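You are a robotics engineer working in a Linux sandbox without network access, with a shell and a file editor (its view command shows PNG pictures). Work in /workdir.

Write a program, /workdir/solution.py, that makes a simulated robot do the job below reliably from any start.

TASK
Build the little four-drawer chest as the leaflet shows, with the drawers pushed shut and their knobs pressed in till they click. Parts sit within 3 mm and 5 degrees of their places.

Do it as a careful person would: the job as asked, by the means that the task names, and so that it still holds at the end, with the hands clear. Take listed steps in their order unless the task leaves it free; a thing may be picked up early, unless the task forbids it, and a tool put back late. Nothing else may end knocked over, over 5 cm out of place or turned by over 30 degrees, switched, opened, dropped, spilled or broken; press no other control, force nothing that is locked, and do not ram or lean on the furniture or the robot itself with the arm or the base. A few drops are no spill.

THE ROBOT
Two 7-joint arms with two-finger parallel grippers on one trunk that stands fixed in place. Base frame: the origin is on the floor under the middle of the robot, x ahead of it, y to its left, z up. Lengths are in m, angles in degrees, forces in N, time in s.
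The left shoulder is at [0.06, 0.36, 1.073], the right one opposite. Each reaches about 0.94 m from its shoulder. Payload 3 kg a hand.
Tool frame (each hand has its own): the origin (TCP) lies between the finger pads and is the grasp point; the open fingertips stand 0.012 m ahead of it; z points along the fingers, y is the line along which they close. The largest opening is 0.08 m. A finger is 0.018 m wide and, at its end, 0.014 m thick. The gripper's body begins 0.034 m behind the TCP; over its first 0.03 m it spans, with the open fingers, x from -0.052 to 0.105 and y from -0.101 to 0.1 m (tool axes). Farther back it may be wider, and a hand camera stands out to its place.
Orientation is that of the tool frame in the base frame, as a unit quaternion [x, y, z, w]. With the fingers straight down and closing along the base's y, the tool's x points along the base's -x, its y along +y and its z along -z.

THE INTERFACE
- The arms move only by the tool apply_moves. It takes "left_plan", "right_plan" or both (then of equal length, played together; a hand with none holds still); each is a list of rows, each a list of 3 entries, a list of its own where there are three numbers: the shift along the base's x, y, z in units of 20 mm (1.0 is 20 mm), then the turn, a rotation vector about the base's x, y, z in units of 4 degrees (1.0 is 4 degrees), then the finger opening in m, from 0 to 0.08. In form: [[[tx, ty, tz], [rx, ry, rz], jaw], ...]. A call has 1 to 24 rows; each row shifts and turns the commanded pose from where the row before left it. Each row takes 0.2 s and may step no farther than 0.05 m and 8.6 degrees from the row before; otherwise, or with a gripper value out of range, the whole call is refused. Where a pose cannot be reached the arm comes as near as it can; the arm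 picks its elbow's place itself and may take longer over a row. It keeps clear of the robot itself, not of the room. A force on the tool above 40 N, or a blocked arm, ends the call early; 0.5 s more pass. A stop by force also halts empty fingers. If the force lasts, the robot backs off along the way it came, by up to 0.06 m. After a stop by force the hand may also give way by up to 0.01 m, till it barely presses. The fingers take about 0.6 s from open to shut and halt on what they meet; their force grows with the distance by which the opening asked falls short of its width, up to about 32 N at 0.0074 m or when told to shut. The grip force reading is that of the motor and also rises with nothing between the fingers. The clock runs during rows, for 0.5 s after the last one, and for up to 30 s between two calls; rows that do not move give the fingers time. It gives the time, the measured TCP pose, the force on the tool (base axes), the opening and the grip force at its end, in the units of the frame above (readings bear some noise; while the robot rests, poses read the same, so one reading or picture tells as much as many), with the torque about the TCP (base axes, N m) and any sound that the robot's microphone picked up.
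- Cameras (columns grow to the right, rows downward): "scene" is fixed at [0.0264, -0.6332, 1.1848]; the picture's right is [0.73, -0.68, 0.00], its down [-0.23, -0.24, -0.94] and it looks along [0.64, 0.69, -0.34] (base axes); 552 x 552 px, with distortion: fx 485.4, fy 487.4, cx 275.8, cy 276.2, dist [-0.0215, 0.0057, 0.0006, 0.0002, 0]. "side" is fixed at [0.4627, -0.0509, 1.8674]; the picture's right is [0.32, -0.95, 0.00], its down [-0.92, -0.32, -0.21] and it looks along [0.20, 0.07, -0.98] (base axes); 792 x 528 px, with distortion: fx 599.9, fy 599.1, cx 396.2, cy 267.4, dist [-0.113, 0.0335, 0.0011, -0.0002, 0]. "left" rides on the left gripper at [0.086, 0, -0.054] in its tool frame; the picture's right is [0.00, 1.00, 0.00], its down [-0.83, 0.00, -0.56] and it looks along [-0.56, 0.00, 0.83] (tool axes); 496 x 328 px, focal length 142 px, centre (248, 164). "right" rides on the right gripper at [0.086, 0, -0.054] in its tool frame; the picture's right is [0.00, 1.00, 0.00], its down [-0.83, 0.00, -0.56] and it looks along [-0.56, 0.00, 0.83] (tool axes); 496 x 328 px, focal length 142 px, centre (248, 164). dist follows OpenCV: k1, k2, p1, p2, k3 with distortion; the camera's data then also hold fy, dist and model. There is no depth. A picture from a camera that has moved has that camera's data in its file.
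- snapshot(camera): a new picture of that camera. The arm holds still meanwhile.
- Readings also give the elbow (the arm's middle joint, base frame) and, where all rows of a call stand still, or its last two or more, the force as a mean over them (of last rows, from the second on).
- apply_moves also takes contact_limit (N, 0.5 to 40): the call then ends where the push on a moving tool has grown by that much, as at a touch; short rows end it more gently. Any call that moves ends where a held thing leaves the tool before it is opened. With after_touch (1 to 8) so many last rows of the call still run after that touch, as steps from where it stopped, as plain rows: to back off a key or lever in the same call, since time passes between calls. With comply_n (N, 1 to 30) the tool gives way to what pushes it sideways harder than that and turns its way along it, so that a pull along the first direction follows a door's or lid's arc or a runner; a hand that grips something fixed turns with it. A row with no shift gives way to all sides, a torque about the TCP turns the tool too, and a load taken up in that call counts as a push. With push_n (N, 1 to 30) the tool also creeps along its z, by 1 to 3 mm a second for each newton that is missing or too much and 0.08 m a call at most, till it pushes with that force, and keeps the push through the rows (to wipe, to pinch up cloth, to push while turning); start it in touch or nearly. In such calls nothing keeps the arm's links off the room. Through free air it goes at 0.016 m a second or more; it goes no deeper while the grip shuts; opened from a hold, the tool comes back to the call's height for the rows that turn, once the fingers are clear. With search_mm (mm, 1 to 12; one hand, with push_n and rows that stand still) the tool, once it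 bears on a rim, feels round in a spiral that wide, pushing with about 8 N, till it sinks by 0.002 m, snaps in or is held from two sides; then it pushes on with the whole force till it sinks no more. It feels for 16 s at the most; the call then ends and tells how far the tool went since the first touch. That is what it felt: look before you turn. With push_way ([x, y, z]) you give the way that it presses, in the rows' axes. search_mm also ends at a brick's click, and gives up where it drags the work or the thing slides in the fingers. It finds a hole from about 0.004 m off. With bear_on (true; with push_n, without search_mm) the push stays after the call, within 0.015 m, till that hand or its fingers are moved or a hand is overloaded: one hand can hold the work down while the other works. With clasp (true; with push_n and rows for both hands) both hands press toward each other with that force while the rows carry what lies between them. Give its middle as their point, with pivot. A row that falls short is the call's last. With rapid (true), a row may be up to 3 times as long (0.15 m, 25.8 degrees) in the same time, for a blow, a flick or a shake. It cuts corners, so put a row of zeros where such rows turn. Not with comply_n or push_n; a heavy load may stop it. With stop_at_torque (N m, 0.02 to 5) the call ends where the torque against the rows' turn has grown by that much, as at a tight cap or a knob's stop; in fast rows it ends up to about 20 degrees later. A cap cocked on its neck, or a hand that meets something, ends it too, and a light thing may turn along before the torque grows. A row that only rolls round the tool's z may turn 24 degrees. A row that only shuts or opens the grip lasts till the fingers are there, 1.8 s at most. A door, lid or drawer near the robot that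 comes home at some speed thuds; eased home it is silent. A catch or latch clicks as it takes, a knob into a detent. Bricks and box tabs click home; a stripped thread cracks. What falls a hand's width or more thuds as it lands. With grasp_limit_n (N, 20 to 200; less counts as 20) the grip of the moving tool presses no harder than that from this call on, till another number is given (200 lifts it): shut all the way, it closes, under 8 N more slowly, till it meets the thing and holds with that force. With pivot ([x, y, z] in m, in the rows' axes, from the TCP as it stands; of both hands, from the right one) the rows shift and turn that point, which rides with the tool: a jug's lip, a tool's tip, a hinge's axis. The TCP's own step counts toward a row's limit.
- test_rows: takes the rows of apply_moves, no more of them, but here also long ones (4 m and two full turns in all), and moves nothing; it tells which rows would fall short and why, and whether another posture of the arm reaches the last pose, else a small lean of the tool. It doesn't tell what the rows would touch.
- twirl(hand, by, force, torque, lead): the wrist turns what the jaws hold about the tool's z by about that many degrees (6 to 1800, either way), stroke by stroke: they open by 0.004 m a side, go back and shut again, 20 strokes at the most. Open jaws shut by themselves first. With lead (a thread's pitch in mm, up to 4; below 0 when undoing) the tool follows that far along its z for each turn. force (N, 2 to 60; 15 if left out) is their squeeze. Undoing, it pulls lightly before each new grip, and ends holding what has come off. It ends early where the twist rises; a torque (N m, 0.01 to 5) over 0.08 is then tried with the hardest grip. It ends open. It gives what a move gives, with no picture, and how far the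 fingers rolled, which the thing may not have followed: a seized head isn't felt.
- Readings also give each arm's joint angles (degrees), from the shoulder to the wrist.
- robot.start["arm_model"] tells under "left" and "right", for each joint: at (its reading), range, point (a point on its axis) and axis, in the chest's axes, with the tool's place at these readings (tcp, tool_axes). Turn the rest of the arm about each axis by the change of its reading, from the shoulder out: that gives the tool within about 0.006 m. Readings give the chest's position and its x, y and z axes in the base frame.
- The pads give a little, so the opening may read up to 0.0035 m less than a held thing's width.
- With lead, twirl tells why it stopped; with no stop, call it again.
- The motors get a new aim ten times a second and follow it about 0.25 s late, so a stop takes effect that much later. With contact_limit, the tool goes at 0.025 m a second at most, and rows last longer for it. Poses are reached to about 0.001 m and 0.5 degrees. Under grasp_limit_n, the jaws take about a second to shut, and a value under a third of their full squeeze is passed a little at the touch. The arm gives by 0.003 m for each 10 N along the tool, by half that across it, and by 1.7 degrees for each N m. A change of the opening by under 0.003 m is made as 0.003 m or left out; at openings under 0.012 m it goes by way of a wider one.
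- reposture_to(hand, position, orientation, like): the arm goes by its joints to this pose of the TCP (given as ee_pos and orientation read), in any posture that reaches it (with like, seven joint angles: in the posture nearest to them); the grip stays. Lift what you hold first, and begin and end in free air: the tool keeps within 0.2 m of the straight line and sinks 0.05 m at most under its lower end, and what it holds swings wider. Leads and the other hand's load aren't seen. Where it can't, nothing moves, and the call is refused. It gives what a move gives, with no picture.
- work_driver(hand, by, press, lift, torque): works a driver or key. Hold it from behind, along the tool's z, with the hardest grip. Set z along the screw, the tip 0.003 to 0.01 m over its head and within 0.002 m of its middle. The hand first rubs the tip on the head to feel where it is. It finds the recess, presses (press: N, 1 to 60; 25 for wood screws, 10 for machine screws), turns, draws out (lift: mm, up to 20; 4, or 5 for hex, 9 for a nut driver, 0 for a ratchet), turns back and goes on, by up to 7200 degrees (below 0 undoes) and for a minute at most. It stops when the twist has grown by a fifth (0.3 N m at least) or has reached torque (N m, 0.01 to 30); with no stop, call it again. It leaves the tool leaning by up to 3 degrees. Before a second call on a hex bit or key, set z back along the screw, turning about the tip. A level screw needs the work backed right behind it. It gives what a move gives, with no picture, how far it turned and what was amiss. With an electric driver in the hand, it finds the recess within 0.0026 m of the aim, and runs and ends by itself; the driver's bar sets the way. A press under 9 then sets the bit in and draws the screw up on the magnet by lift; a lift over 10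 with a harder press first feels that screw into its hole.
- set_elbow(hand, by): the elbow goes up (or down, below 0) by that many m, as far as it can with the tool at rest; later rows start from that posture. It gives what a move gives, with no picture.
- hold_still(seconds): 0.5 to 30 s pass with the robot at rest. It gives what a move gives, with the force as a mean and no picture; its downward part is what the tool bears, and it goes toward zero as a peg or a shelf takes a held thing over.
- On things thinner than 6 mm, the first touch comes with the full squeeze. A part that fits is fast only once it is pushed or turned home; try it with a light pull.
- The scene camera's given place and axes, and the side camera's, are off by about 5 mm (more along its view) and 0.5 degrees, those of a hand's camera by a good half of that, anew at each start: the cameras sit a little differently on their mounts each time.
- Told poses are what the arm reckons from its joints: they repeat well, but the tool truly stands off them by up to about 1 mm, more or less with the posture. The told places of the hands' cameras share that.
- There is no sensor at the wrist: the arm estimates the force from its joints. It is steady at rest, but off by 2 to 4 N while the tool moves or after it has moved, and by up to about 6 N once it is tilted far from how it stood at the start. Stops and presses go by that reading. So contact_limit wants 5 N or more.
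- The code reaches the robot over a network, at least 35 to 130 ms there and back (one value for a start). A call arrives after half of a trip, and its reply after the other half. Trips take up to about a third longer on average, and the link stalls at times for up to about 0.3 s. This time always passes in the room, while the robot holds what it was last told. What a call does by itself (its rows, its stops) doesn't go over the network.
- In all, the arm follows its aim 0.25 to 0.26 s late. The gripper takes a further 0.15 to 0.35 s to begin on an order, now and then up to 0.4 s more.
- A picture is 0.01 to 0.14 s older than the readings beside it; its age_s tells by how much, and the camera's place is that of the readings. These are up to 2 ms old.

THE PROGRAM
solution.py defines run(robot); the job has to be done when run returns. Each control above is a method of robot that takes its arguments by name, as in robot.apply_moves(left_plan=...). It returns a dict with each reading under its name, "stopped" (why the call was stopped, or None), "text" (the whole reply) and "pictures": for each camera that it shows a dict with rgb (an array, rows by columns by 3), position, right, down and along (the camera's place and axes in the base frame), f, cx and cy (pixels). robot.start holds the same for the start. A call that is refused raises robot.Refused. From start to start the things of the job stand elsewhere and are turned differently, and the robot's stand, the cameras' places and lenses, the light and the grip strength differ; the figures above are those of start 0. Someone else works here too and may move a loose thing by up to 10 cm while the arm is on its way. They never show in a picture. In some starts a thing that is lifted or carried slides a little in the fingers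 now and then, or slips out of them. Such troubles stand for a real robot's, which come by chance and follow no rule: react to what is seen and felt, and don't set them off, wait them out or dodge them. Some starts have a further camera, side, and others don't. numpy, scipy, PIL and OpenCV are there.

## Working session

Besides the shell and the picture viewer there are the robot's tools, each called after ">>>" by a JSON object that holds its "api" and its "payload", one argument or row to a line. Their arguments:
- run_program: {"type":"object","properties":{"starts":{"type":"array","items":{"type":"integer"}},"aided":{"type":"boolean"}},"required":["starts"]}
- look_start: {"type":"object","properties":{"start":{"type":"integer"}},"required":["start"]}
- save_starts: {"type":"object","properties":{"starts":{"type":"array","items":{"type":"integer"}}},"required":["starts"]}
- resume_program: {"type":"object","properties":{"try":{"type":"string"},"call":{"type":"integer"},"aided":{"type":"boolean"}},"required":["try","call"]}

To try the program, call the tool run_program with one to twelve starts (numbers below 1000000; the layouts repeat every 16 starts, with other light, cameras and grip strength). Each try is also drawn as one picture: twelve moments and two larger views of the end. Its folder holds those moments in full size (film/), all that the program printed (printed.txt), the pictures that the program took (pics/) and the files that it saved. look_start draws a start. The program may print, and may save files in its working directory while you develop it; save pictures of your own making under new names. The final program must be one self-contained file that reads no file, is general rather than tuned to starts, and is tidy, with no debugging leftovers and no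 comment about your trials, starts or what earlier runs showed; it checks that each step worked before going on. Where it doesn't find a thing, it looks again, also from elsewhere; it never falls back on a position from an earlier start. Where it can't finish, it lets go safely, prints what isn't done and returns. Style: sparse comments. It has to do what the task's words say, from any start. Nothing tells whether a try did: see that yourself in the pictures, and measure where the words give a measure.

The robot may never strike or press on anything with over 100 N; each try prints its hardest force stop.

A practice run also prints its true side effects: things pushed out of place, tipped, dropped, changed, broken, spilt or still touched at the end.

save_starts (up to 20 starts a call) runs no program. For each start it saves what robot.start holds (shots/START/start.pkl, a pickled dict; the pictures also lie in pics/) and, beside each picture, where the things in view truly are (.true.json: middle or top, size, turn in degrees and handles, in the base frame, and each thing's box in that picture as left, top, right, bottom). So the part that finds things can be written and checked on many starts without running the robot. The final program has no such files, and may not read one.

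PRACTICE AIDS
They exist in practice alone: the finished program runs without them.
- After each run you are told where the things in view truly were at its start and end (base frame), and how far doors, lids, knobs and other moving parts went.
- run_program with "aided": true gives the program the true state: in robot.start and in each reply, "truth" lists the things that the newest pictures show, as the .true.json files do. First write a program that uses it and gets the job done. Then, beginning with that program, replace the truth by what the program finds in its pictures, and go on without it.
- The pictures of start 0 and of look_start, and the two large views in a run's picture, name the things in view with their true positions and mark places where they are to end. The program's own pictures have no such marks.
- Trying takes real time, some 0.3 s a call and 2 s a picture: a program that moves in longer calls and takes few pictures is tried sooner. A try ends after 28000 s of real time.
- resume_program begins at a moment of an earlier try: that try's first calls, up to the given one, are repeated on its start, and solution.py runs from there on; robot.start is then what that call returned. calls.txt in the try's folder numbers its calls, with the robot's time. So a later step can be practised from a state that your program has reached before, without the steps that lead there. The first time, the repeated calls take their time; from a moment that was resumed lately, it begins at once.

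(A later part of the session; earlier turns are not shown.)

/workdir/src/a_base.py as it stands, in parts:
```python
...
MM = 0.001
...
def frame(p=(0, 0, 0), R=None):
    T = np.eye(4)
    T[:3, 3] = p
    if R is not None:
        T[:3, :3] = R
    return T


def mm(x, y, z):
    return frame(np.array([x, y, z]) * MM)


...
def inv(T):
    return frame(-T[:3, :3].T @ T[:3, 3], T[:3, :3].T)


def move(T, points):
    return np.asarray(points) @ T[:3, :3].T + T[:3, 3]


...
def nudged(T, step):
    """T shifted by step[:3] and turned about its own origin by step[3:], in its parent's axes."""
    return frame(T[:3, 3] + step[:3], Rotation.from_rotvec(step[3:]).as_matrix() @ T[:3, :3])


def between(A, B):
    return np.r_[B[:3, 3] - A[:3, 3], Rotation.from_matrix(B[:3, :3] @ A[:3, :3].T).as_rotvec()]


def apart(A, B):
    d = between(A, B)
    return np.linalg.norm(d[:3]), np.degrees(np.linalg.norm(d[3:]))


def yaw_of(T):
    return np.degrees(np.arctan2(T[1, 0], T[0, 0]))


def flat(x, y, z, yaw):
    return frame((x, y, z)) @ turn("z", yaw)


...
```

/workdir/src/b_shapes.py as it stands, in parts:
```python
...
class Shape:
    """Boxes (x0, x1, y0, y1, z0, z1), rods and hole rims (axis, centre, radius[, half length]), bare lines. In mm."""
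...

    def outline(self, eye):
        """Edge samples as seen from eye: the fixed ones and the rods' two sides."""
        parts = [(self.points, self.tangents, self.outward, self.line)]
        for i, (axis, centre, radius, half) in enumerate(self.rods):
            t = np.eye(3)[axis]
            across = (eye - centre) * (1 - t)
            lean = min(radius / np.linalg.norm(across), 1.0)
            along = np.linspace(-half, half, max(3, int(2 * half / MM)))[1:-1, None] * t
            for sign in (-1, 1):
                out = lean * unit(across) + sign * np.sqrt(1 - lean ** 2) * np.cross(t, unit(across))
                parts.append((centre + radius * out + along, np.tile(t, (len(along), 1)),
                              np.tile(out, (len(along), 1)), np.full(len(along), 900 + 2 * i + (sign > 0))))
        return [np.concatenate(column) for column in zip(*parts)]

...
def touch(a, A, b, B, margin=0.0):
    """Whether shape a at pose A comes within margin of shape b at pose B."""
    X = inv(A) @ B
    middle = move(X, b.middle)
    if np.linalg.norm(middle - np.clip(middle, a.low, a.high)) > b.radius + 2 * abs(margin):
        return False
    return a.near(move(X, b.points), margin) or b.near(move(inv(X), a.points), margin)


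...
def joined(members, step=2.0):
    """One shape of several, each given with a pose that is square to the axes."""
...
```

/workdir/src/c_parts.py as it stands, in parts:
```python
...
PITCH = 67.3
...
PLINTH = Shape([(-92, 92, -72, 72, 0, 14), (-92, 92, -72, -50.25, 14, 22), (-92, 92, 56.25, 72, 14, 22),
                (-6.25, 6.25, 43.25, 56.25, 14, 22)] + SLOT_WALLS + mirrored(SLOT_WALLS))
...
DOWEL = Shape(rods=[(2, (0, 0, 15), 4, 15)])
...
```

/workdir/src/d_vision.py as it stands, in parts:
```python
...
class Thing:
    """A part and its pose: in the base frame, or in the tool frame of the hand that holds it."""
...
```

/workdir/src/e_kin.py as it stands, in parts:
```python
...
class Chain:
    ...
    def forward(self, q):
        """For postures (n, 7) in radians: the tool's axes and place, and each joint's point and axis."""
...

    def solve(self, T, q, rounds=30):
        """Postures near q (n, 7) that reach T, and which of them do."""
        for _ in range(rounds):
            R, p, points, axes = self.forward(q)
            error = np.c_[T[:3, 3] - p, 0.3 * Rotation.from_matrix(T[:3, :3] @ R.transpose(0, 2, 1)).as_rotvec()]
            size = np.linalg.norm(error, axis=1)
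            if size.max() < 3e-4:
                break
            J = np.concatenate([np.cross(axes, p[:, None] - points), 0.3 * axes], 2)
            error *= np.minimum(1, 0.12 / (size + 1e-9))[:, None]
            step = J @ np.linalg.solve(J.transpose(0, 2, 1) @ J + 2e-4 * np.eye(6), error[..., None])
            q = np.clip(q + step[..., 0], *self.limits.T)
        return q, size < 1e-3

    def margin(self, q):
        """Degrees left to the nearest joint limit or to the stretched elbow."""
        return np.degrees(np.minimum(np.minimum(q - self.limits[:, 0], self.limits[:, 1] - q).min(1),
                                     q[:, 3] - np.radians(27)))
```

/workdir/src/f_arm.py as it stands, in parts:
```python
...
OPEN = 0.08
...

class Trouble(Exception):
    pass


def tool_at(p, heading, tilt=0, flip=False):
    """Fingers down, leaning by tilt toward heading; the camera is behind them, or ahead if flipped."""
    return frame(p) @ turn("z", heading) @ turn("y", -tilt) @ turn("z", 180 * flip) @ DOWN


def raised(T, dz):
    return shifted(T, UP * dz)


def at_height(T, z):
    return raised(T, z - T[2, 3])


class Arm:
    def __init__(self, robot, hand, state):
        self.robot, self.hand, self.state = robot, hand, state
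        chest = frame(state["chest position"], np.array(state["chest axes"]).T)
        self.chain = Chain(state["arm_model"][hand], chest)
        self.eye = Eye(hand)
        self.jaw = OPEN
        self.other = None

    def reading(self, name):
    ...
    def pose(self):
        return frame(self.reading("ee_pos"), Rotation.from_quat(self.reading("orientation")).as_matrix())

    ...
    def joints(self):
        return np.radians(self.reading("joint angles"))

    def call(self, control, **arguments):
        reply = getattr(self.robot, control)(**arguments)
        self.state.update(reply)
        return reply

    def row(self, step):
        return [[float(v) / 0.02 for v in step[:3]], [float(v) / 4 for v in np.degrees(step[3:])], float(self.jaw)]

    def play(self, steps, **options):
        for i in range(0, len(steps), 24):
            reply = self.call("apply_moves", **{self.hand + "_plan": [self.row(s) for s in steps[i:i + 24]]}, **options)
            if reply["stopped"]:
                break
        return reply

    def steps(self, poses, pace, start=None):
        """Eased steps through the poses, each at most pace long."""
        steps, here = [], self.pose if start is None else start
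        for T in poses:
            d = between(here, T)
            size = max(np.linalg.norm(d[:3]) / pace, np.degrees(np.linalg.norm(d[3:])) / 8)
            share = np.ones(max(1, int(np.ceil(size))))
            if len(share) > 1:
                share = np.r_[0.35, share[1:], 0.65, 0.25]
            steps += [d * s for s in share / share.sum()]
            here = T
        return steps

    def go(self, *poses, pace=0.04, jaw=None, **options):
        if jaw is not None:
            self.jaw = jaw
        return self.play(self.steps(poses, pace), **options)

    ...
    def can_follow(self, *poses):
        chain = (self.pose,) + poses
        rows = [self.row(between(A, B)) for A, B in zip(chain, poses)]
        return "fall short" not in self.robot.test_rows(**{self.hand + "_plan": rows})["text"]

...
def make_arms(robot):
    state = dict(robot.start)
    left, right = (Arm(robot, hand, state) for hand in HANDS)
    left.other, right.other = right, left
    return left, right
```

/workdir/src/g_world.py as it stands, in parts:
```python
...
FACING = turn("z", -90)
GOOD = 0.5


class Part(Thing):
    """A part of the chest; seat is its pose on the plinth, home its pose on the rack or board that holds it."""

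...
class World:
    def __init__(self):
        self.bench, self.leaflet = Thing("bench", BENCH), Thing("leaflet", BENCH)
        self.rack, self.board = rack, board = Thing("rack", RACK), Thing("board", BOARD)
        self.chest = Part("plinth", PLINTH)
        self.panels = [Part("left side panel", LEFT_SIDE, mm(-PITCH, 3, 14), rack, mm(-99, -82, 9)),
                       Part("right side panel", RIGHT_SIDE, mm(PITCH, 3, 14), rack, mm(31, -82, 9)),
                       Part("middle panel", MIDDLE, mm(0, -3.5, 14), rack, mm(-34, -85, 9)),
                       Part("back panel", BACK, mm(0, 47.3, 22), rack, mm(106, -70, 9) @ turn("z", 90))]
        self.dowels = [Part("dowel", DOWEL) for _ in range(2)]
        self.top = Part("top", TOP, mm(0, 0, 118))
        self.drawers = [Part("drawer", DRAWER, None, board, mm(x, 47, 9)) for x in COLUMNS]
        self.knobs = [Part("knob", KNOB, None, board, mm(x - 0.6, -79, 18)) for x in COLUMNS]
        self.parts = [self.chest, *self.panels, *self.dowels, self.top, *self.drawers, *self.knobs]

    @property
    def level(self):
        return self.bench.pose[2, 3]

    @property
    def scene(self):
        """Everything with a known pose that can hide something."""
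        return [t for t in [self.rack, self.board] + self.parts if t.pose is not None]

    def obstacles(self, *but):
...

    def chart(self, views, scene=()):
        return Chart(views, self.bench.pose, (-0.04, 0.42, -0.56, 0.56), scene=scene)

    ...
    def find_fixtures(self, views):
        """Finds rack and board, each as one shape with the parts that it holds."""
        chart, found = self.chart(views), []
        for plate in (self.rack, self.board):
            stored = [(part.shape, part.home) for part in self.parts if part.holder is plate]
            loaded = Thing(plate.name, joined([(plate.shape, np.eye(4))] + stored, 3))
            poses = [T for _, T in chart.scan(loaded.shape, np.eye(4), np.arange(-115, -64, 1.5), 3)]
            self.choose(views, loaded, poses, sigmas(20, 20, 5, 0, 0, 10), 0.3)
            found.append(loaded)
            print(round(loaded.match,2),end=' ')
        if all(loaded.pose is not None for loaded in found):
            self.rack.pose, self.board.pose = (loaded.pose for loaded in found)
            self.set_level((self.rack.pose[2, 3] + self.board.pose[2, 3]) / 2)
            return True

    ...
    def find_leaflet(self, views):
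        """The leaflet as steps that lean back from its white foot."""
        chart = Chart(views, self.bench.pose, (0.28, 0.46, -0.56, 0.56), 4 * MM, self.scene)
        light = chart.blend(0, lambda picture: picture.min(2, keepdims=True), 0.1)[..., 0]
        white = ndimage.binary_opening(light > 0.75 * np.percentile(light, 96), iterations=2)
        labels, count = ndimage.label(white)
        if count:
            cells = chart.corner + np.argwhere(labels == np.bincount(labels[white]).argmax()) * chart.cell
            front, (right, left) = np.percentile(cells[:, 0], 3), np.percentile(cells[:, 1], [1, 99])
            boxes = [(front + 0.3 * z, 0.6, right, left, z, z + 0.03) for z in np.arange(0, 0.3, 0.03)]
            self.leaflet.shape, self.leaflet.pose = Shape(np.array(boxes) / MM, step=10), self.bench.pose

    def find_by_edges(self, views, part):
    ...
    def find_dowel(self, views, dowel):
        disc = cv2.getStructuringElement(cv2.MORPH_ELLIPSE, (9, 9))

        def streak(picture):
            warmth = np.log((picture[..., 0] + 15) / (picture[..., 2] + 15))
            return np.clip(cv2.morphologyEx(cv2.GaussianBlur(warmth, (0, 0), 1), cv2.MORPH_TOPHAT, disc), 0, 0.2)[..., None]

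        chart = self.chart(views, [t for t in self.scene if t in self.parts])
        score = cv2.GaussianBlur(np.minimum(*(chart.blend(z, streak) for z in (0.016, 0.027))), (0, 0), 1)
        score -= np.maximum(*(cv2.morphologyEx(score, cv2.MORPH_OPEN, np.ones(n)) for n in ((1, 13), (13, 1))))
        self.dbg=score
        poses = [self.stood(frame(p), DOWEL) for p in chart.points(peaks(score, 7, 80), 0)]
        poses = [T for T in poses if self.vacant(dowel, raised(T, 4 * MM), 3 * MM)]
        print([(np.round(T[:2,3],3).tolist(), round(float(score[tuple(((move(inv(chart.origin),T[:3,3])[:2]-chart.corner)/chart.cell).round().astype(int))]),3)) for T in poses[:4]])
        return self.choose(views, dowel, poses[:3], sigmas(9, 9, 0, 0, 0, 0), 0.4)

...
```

```bash
cd /workdir && python3 - <<'EOF'
s=open('src/g_world.py').read()
s=s.replace("            print(round(loaded.match,2),end=' ')\n","").replace("        self.dbg=score\n","")
import re
s=re.sub(r"        print\(\[\(np.round.*\n","",s)
s=s.replace("""        white = ndimage.binary_opening(light > 0.75 * np.percentile(light, 96), iterations=2)
        labels, count = ndimage.label(white)
        if count:
            cells = chart.corner + np.argwhere(labels == np.bincount(labels[white]).argmax()) * chart.cell
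            front, (right, left) = np.percentile(cells[:, 0], 3), np.percentile(cells[:, 1], [1, 99])
            boxes = [(front + 0.3 * z, 0.6, right, left, z, z + 0.03) for z in np.arange(0, 0.3, 0.03)]
            self.leaflet.shape, self.leaflet.pose = Shape(np.array(boxes) / MM, step=10), self.bench.pose
""","""        white = ndimage.binary_opening(light > 0.75 * np.percentile(light, 96), iterations=2)
        rows = np.flatnonzero(white.sum(1) > 25)
        front = chart.corner[0] + chart.cell * (rows[0] if len(rows) else len(white))
        boxes = [(front + 0.3 * z, 0.6, -0.4, 0.4, z, z + 0.03) for z in np.arange(0, 0.3, 0.03)]
        self.leaflet.shape, self.leaflet.pose = Shape(np.array(boxes) / MM, step=12), self.bench.pose
""")
s=s.replace('''        self.dowels = [Part("dowel", DOWEL) for _ in range(2)]
''','''        self.dowels = [Part("dowel", DOWEL) for _ in DOWEL_SEATS]
''')
s=s.replace('''GOOD = 0.5
''','''GOOD = 0.5
DOWEL_SEATS = [mm(x, 0, 104) for x in (-PITCH, PITCH)]
DRAWER_SEATS = [mm(x, -3.5, z) for z in (22, 73) for x in (-PITCH / 2, PITCH / 2)]
KNOB_SEAT = mm(0, -52, 22)
''')
s=s.replace('''    @property
    def level(self):''','''        self.carcass = joined([(PLINTH, np.eye(4))] + [(part.shape, part.seat) for part in self.panels + [self.top]])

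    @property
    def level(self):''').replace("*self.drawers, *self.knobs]\n\n        self.carcass","*self.drawers, *self.knobs]\n        self.carcass")
s=s.replace('''    def chart(self, views''','''    def attach(self, part, seat):
        """Notes the part as fitted. Those of the carcass become one shape with the plinth."""
        part.seat, part.fitted, part.hand = seat, True, None
        if part.holder is not self.board:
            part.pose = None
            built = [(p.shape, p.seat) for p in self.parts if p.fitted and p.holder is not self.board]
            self.chest.shape = joined([(PLINTH, np.eye(4))] + built)
        self.follow_chest()

    def follow_chest(self):
        for part in self.drawers + self.knobs:
            if part.fitted:
                part.pose = self.chest.pose @ part.seat

    def chart(self, views''')
open('src/g_world.py','w').write(s)

s=open('src/e_kin.py').read()
i=s.index('    def solve'); j=s.index('    def margin')
s=s[:i]+'''    def solve(self, T, q, rounds):
        """Postures near q (n, 7) that reach T, eased off the joints' limits, and which of them do."""
        low, high = self.limits[:, 0] + 0.45, self.limits[:, 1] - 0.45
        for left in range(rounds, -1, -1):
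            R, p, points, axes = self.forward(q)
            error = np.c_[T[:3, 3] - p, 0.3 * Rotation.from_matrix(T[:3, :3] @ R.transpose(0, 2, 1)).as_rotvec()]
            size = np.linalg.norm(error, axis=1)
            if not left:
                return q, size < 1e-3, points
            J = np.concatenate([np.cross(axes, p[:, None] - points), 0.3 * axes], 2)
            ease = 0.1 * (np.clip(q, low, high) - q - 0.1 * q * (np.arange(7) == 2))[:, None] * (left > 2)
            error = error * np.minimum(1, 0.12 / (size + 1e-9))[:, None] - (ease @ J)[:, 0]
            step = J @ np.linalg.solve(J.transpose(0, 2, 1) @ J + 2e-4 * np.eye(6), error[..., None])
            q = np.clip(q + step[..., 0] + ease[:, 0], *self.limits.T)

'''+s[j:]
open('src/e_kin.py','w').write(s)

s=open('src/f_arm.py').read()
s=s.replace('''class Trouble(Exception):
    pass
''','''class Trouble(Exception):
    """A step went wrong; missing is the part that has to be looked for again, if any."""

    def __init__(self, message, missing=None):
        super().__init__(message)
        self.missing = missing
''')
s=s.replace('''        self.jaw = OPEN
        self.other = None
''','''        self.jaw = OPEN
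        self.other = self.held = None
''')
s=s.replace('''        self.state.update(reply)
        return reply
''','''        self.state.update(reply)
        if self.held and ("left the tool" in (reply["stopped"] or "") or self.width < 2 * MM):
            part, self.held = self.held, None
            part.pose, part.hand = self.pose @ part.pose, None
            raise Trouble(f"the {part.name} slipped out of the fingers", part)
        return reply
''')
s=s.replace('''            steps += [d * s for s in share / share.sum()]
''','''            steps += [d * s for s in share / share.sum()] + [np.zeros(6)] * (size > 1)
''')
s=s.replace('''            share = np.ones(max(1, int(np.ceil(size))))
''','''            if size < 1e-3 and len(poses) > 1:
                continue
            share = np.ones(max(1, int(np.ceil(size))))
''')
s=s.replace('''    def play(self, steps, **options):
''','''    def play(self, steps, **options):
        steps = steps or [np.zeros(6)]
''')
s=s.replace('''def at_height(T, z):
    return raised(T, z - T[2, 3])
''','''def at_height(T, z):
    return raised(T, z - T[2, 3])


def sampled(poses, length, degrees):
    """The poses with more of them in between, at most so far apart."""
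    dense = [poses[0]]
    for A, B in zip(poses, poses[1:]):
        off, angle = apart(A, B)
        count, d = int(np.ceil(max(off / length, angle / degrees))), between(A, B)
        dense += [nudged(A, d * (i + 1) / count) for i in range(count)]
    return dense
''')
open('src/f_arm.py','w').write(s)
EOF
cat > src/h_mover.py <<'EOF'


# ---------------------------------------------------------------- moving among the things

REST_POSTURE = np.radians([0, -6, 0, 130, 0, 55, 0])
HAND_BODY = [(-24, 24, -105, 105, -106, -33), (-55, -20, -19, 19, -83, -39), (20, 90, -15, 15, -101, -60),
             (74, 96, -14, 14, -62, -45), (80, 107, -14, 14, -80, -57), (-48, 48, -48, 48, -230, -106)]


@functools.lru_cache(None)
def hand_shape(jaw_mm):
    j = jaw_mm / 2
    finger = [(-9, 9, j, j + 14.5, -6, 12.4), (-10.5, 10.5, j + 2, j + 20, -14, -6), (-11, 11, j + 6, j + 26, -36, -14)]
    return Shape(finger + [(a, b, -d, -c, e, f) for a, b, c, d, e, f in finger] + HAND_BODY, step=4)


def hand_at(T, jaw):
    return Thing("hand", hand_shape(round(jaw / MM)), T)


def clear(poses, jaw, things, margin=MM, held=None):
    """Whether the hand, and what it holds, keeps off the things at all these poses."""
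    movers = [hand_at(np.eye(4), jaw)] + [held] * bool(held)
    return not any(touch(m.shape, T @ m.pose, t.shape, t.pose, margin) for T in poses for m in movers for t in things)


def in_range(arm, poses):
    return all(np.linalg.norm(move(T, (0, 0, -0.21)) - arm.chain.shoulder) < 0.81 for T in poses)


class Mover:
    """Picks arms, postures and routes. An option is (arm, the tool poses it has to follow, a note for the caller)."""

    def __init__(self, robot):
        self.robot, self.world, self.arms = robot, World(), make_arms(robot)
        self.steadying = None

    def obstacles(self, arm, *but):
        other = arm.other
        return self.world.obstacles(*but) + [hand_at(other.pose, other.jaw)] * (other is self.steadying)

    def nearest_arms(self, *poses):
        return sorted(self.arms, key=lambda arm: max(np.linalg.norm(T[:3, 3] - arm.chain.shoulder) for T in poses))

    def home(self, arm):
        heading, (x, y, _) = yaw_of(self.world.bench.pose), arm.chain.shoulder
        return flat(x, y, self.world.level + 0.33, heading) @ tool_at((0.34, 0.17 * np.sign(y), 0), 0)

    def aloft(self, arm, T):
        """A pose over T that is high enough, and far enough from the leaflet, for the arm to change its posture."""
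        bench = self.world.bench.pose
        x, y, _ = move(inv(bench), T[:3, 3])
        if arm.other is self.steadying:
            y = (y + move(inv(bench), self.home(arm)[:3, 3])[1]) / 2
        return frame(move(bench, (min(x, 0.1), y, 0.32)), T[:3, :3])

    def route(self, arm, B):
        """The lowest way to B that keeps clear of things: up, across and down."""
        A, things, bench = arm.pose, self.obstacles(arm), self.world.bench.pose
        d = between(A, B)
        corners = [nudged(A, np.r_[axis * (axis @ d[:3]), d[3:] / 2]) for axis in bench[:3, :2].T]
        low = max(A[2, 3], B[2, 3])
        for z in np.arange(low, max(low + 0.01, self.world.level + 0.42), 0.012):
            for via in [[]] + [[corner] for corner in corners]:
                legs = [at_height(T, z) for T in [A, *via, B]]
                if clear(sampled(legs, 0.015, 8), max(arm.jaw, arm.width), things, 0.011, arm.held):
                    return legs + [B]
        raise Trouble("no free way for the hand")

    def travel(self, arm, T, jaw=None):
        arm.go(*self.route(arm, T), pace=0.03 if arm.held else 0.045, jaw=jaw)
        off, angle = apart(arm.pose, T)
        if off > 0.006 or angle > 3:
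            raise Trouble(f"the {arm.hand} hand did not get to its place")

    def retire(self, arm):
        home = self.home(arm)
        if arm is self.steadying or apart(arm.pose, home)[0] < 0.03:
            return
        way = self.route(arm, home)
        if arm.can_follow(*way):
            arm.go(*way, pace=0.045)
        elif not arm.held:
            self.reposture(arm, home, REST_POSTURE)

    def reposture(self, arm, T, like):
        arm.go(*self.route(arm, self.aloft(arm, arm.pose)), pace=0.045)
        try:
            arm.reposture(T, like)
        except self.robot.Refused:
            return False
        return True

    def ease(self, arm, poses, q):
        """For each posture at the first pose: its least margin, in degrees, while it follows the poses."""
        things = [t for t in self.world.obstacles(self.world.leaflet)]
        worst = np.full(len(q), 25.0)
        for T in sampled(poses, 0.08, 20)[1:] or poses:
            alive = worst > 0
            if not alive.any():
                break
            q = q.copy()
            q[alive], reached, joints = arm.chain.solve(T, q[alive], 7)
            forearm = np.linspace(joints[:, 3], joints[:, 5], 4, axis=1)
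            room = np.min([t.shape.distance(move(inv(t.pose), forearm)) for t in things], (0, 2)) - 0.07
            elbow = joints[:, 3, 2] - arm.chain.shoulder[2] + 0.06
            worst[alive] = np.min([worst[alive], arm.chain.margin(q[alive]), room * 500, elbow * 200], 0) * reached
        return worst

    def postures(self, arm, poses):
        """Postures at the first pose from which the arm can follow the poses, the easiest first."""
        if not in_range(arm, poses):
            return []
        seeds = np.random.default_rng(0).uniform(*arm.chain.limits.T, (32, 7)) * (0.3, 0.5, 0.2, 1, 1, 0.8, 1)
        seeds[:, 0] += np.arctan2(*(poses[0][:2, 3] - arm.chain.shoulder[:2])[::-1])
        q, reached, _ = arm.chain.solve(poses[0], seeds, 30)
        q = q[reached]
        ease = self.ease(arm, poses[:1] + poses, q)
        kept = []
        for i in np.argsort(10 * np.abs(q[:, 2]) + 2 * np.abs(q[:, 4]) - ease):
            if ease[i] > 5 and all(np.abs(q[i] - other).max() > 0.5 for other in kept):
                kept.append(q[i])
        return kept

    def choose(self, options):
        """The first option that its arm can follow, after a change of posture if need be; None if there is none."""
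        later = []
        for option in options:
            arm, poses, _ = option
            if not in_range(arm, poses):
                continue
            top = max(arm.pose[2, 3], self.world.level + 0.22)
            way = [at_height(arm.pose, top), at_height(poses[0], top)] + poses
            if self.ease(arm, [arm.pose] + way, arm.joints[None])[0] > 6:
                self.retire(arm.other)
                if arm.can_follow(*way):
                    return option
            later.append(option)
            if len(later) % 6 == 0 and (option := self.choose_posture(later[-6:])):
                return option
        return self.choose_posture(later[len(later) // 6 * 6:])

    def choose_posture(self, options):
        for option in options:
            arm, poses, _ = option
            high = self.aloft(arm, poses[0])
            way = [at_height(poses[0], self.world.level + 0.22)] + poses
            for q in [] if arm.held else self.postures(arm, [high] + way)[:2]:
                self.retire(arm.other)
                if self.reposture(arm, high, q) and arm.can_follow(*way):
                    return option
EOF
python3 - <<'EOF'
s=open('/workdir/src/b_shapes.py').read()
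s=s.replace('''    def outline(self, eye):''','''    def distance(self, points):
        """From points to the shape's bounding box."""
        return np.linalg.norm(points - np.clip(points, self.low, self.high), axis=-1)

    def outline(self, eye):''')
s=s.replace('''    middle = move(X, b.middle)
    if np.linalg.norm(middle - np.clip(middle, a.low, a.high)) > b.radius + 2 * abs(margin):
''','''    if a.distance(move(X, b.middle)) > b.radius + 2 * abs(margin):
''')
open('/workdir/src/b_shapes.py','w').write(s)
EOF
```

```text
(no output)
```

```bash
cd /workdir && grep -h -i "heard\|snap\|search" runs/0*/trace.txt runs/0*/printed.txt | cut -c1-420 | sort | uniq | head -12; cat runs/018_start7/printed.txt | tail -22 | cut -c1-200
```

```text
    go(h,p,Rz(yaw)@Rx(roll)@Ry(-tilt)@DOWN,jaw,5 if jaw!=st['r'][h+'_gripper_width'] else 2); snap(h)
558.9 r apply n6 {'push_n': 6, 'push_way': [1, 0, 0]} [636.2  77.5 793.4] r[179.2 -46.7   2.5] F[-4.6 -0.1 -2.2] w0.0165 heard: snap
search [695.9 112.2 844.4] r[ 179.6   -0.3 -177.8] F [-1.9  0.   0.4] M [ 0.16 -0.05  0.09] w 0.012 the left tool went since the first touch: [0.0, 0.0002, -0.0073] | stops so far: 6, the hardest at 56 N | stopped in row 2 (left hand): it sank and bears again, or is held from two sides; the commanded pose is now the measured one
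search [696.6  43.8 870.4] r[-179.4    1.6 -177.4] F [-4.7 -0.7  9.5] M [0.   0.3  0.01] w 0.0 the left tool went since the first touch: [0.0039, 0.0008, -0.0048] | stops so far: 6, the hardest at 56 N
snap left 0.39 ['stopped', 'text', 'taken', 'truth', 'pictures']
snap left 0.43 ['stopped', 'text', 'taken', 'truth', 'pictures']
snap left 0.45 ['stopped', 'text', 'taken', 'truth', 'pictures']
snap left 0.59 ['stopped', 'text', 'taken', 'truth', 'pictures']
snap right 0.34 ['stopped', 'text', 'taken', 'truth', 'pictures']
snap right 0.35 ['stopped', 'text', 'taken', 'truth', 'pictures']
snap right 0.36 ['stopped', 'text', 'taken', 'truth', 'pictures']
snap right 0.38 ['stopped', 'text', 'taken', 'truth', 'pictures']
 seen [-0.9 -0.7 -0. ] r[-0.7  0.2 -0.4] 0.89 444 [[0.1 0.1 0.1 2.7 3.3 2.7]]
can True
 seen [-1.  -0.6 -0. ] r[-0.7  0.  -0.4] 0.85 [695.4  46.2 740.1] r[ -0.  -0. -88.] 0.72
 seen [-0.9 -0.7 -0.1] r[-0.8  0.2 -0.5] 0.92 [695.7  46.3 740.5] r[ -0.   -0.  -88.2] 0.69
 rel [ -0.5 -96.8  -0.3] r[ 0.1  0.1 -0. ]
 rel [  0.  -40.9   0.6] r[-0.  -0.  -0.1] None [-3.1 -0.5 -3.8]
 shut [ -0.1 -60.4  26. ] r[-180.   -47.    90.2] None [-4.6  0.5 -1. ]
   truth [('chest p', [0.695, 0.046, 0.751], -88.0, 0), ('small d', [0.832, -0.12, 0.771], -90.0, 90), ('small d', [0.692, 0.079, 0.784], -88.0, 90), ('small d', [0.692, 0.079, 0.835], -88.0, 90), ('s
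knob [ 705.8 -265.8  758. ] r[  0.   0. -90.] 0.65 94
 in hand 0.0165 [1.  0.3 0.5] r[ 0.4 -0.3  0.1]
 seen [1.  0.2 0.4] r[ 0.4 -0.5  0.1] 0.68 68 [[ 0.7  0.2  0.6  8.6 26.8  8.6]]
 seen [0.4 0.3 0.3] r[0.4 0.3 0.1] 0.47 [694.8  45.8 740.5] r[ -0.   -0.  -88.4] 0.61 [691.3  79.6 762.4] r[ -0.   -0.  -87.9] 0.6418918918918919
 rel [  0.1 -10.6   0.1] r[ 0.3 -0.4  0.1]
 rel [-0.4 -8.4  0. ] r[ 0.3 -0.3  0.3] [-0.3  0.4 -1.5] [[0.695, 0.046, 0.751]] False
 rel [ 0.1 -6.9 -0.4] r[ 0.3 -0.3  0.3] [-0.1  0.3 -0.9] [[0.695, 0.046, 0.751]] False
 rel [ 0.2 -4.6 -0.3] r[ 0.3 -0.3  0.3] [-0.7 -0.8 -1.1] [[0.695, 0.046, 0.751]] False
 rel [ 0.8 -2.  -0.6] r[ 0.3 -0.3  0.3] [-1.6 -0.1 -2.5] [[0.695, 0.046, 0.751]] False
 rel [ 0.4 -1.9 -0.6] r[ 0.1 -0.3  0.3] [-3.8  0.2 -2.2] [[0.695, 0.046, 0.751]] False
 rel [-0.1  1.2 -0.6] r[ 0.1 -0.3  0.3] [-3.7 -0.1 -2.2] [[0.697, 0.046, 0.751]] False
 rel [-0.2  2.5 -0.6] r[ 0.1 -0.3  0.4] [-4.4 -0.2 -2. ] [[0.699, 0.046, 0.751]] False
 rel [ 0.5  4.1 -0.7] r[-0.  -0.4  0.4] [-4.1  0.1 -2.9] [[0.7, 0.046, 0.751]] False
 rel [ 0.4  6.8 -0.5] r[ 0.1 -0.3  0.3] [-4.6  0.2 -2.4] [[0.702, 0.046, 0.751]] False
```

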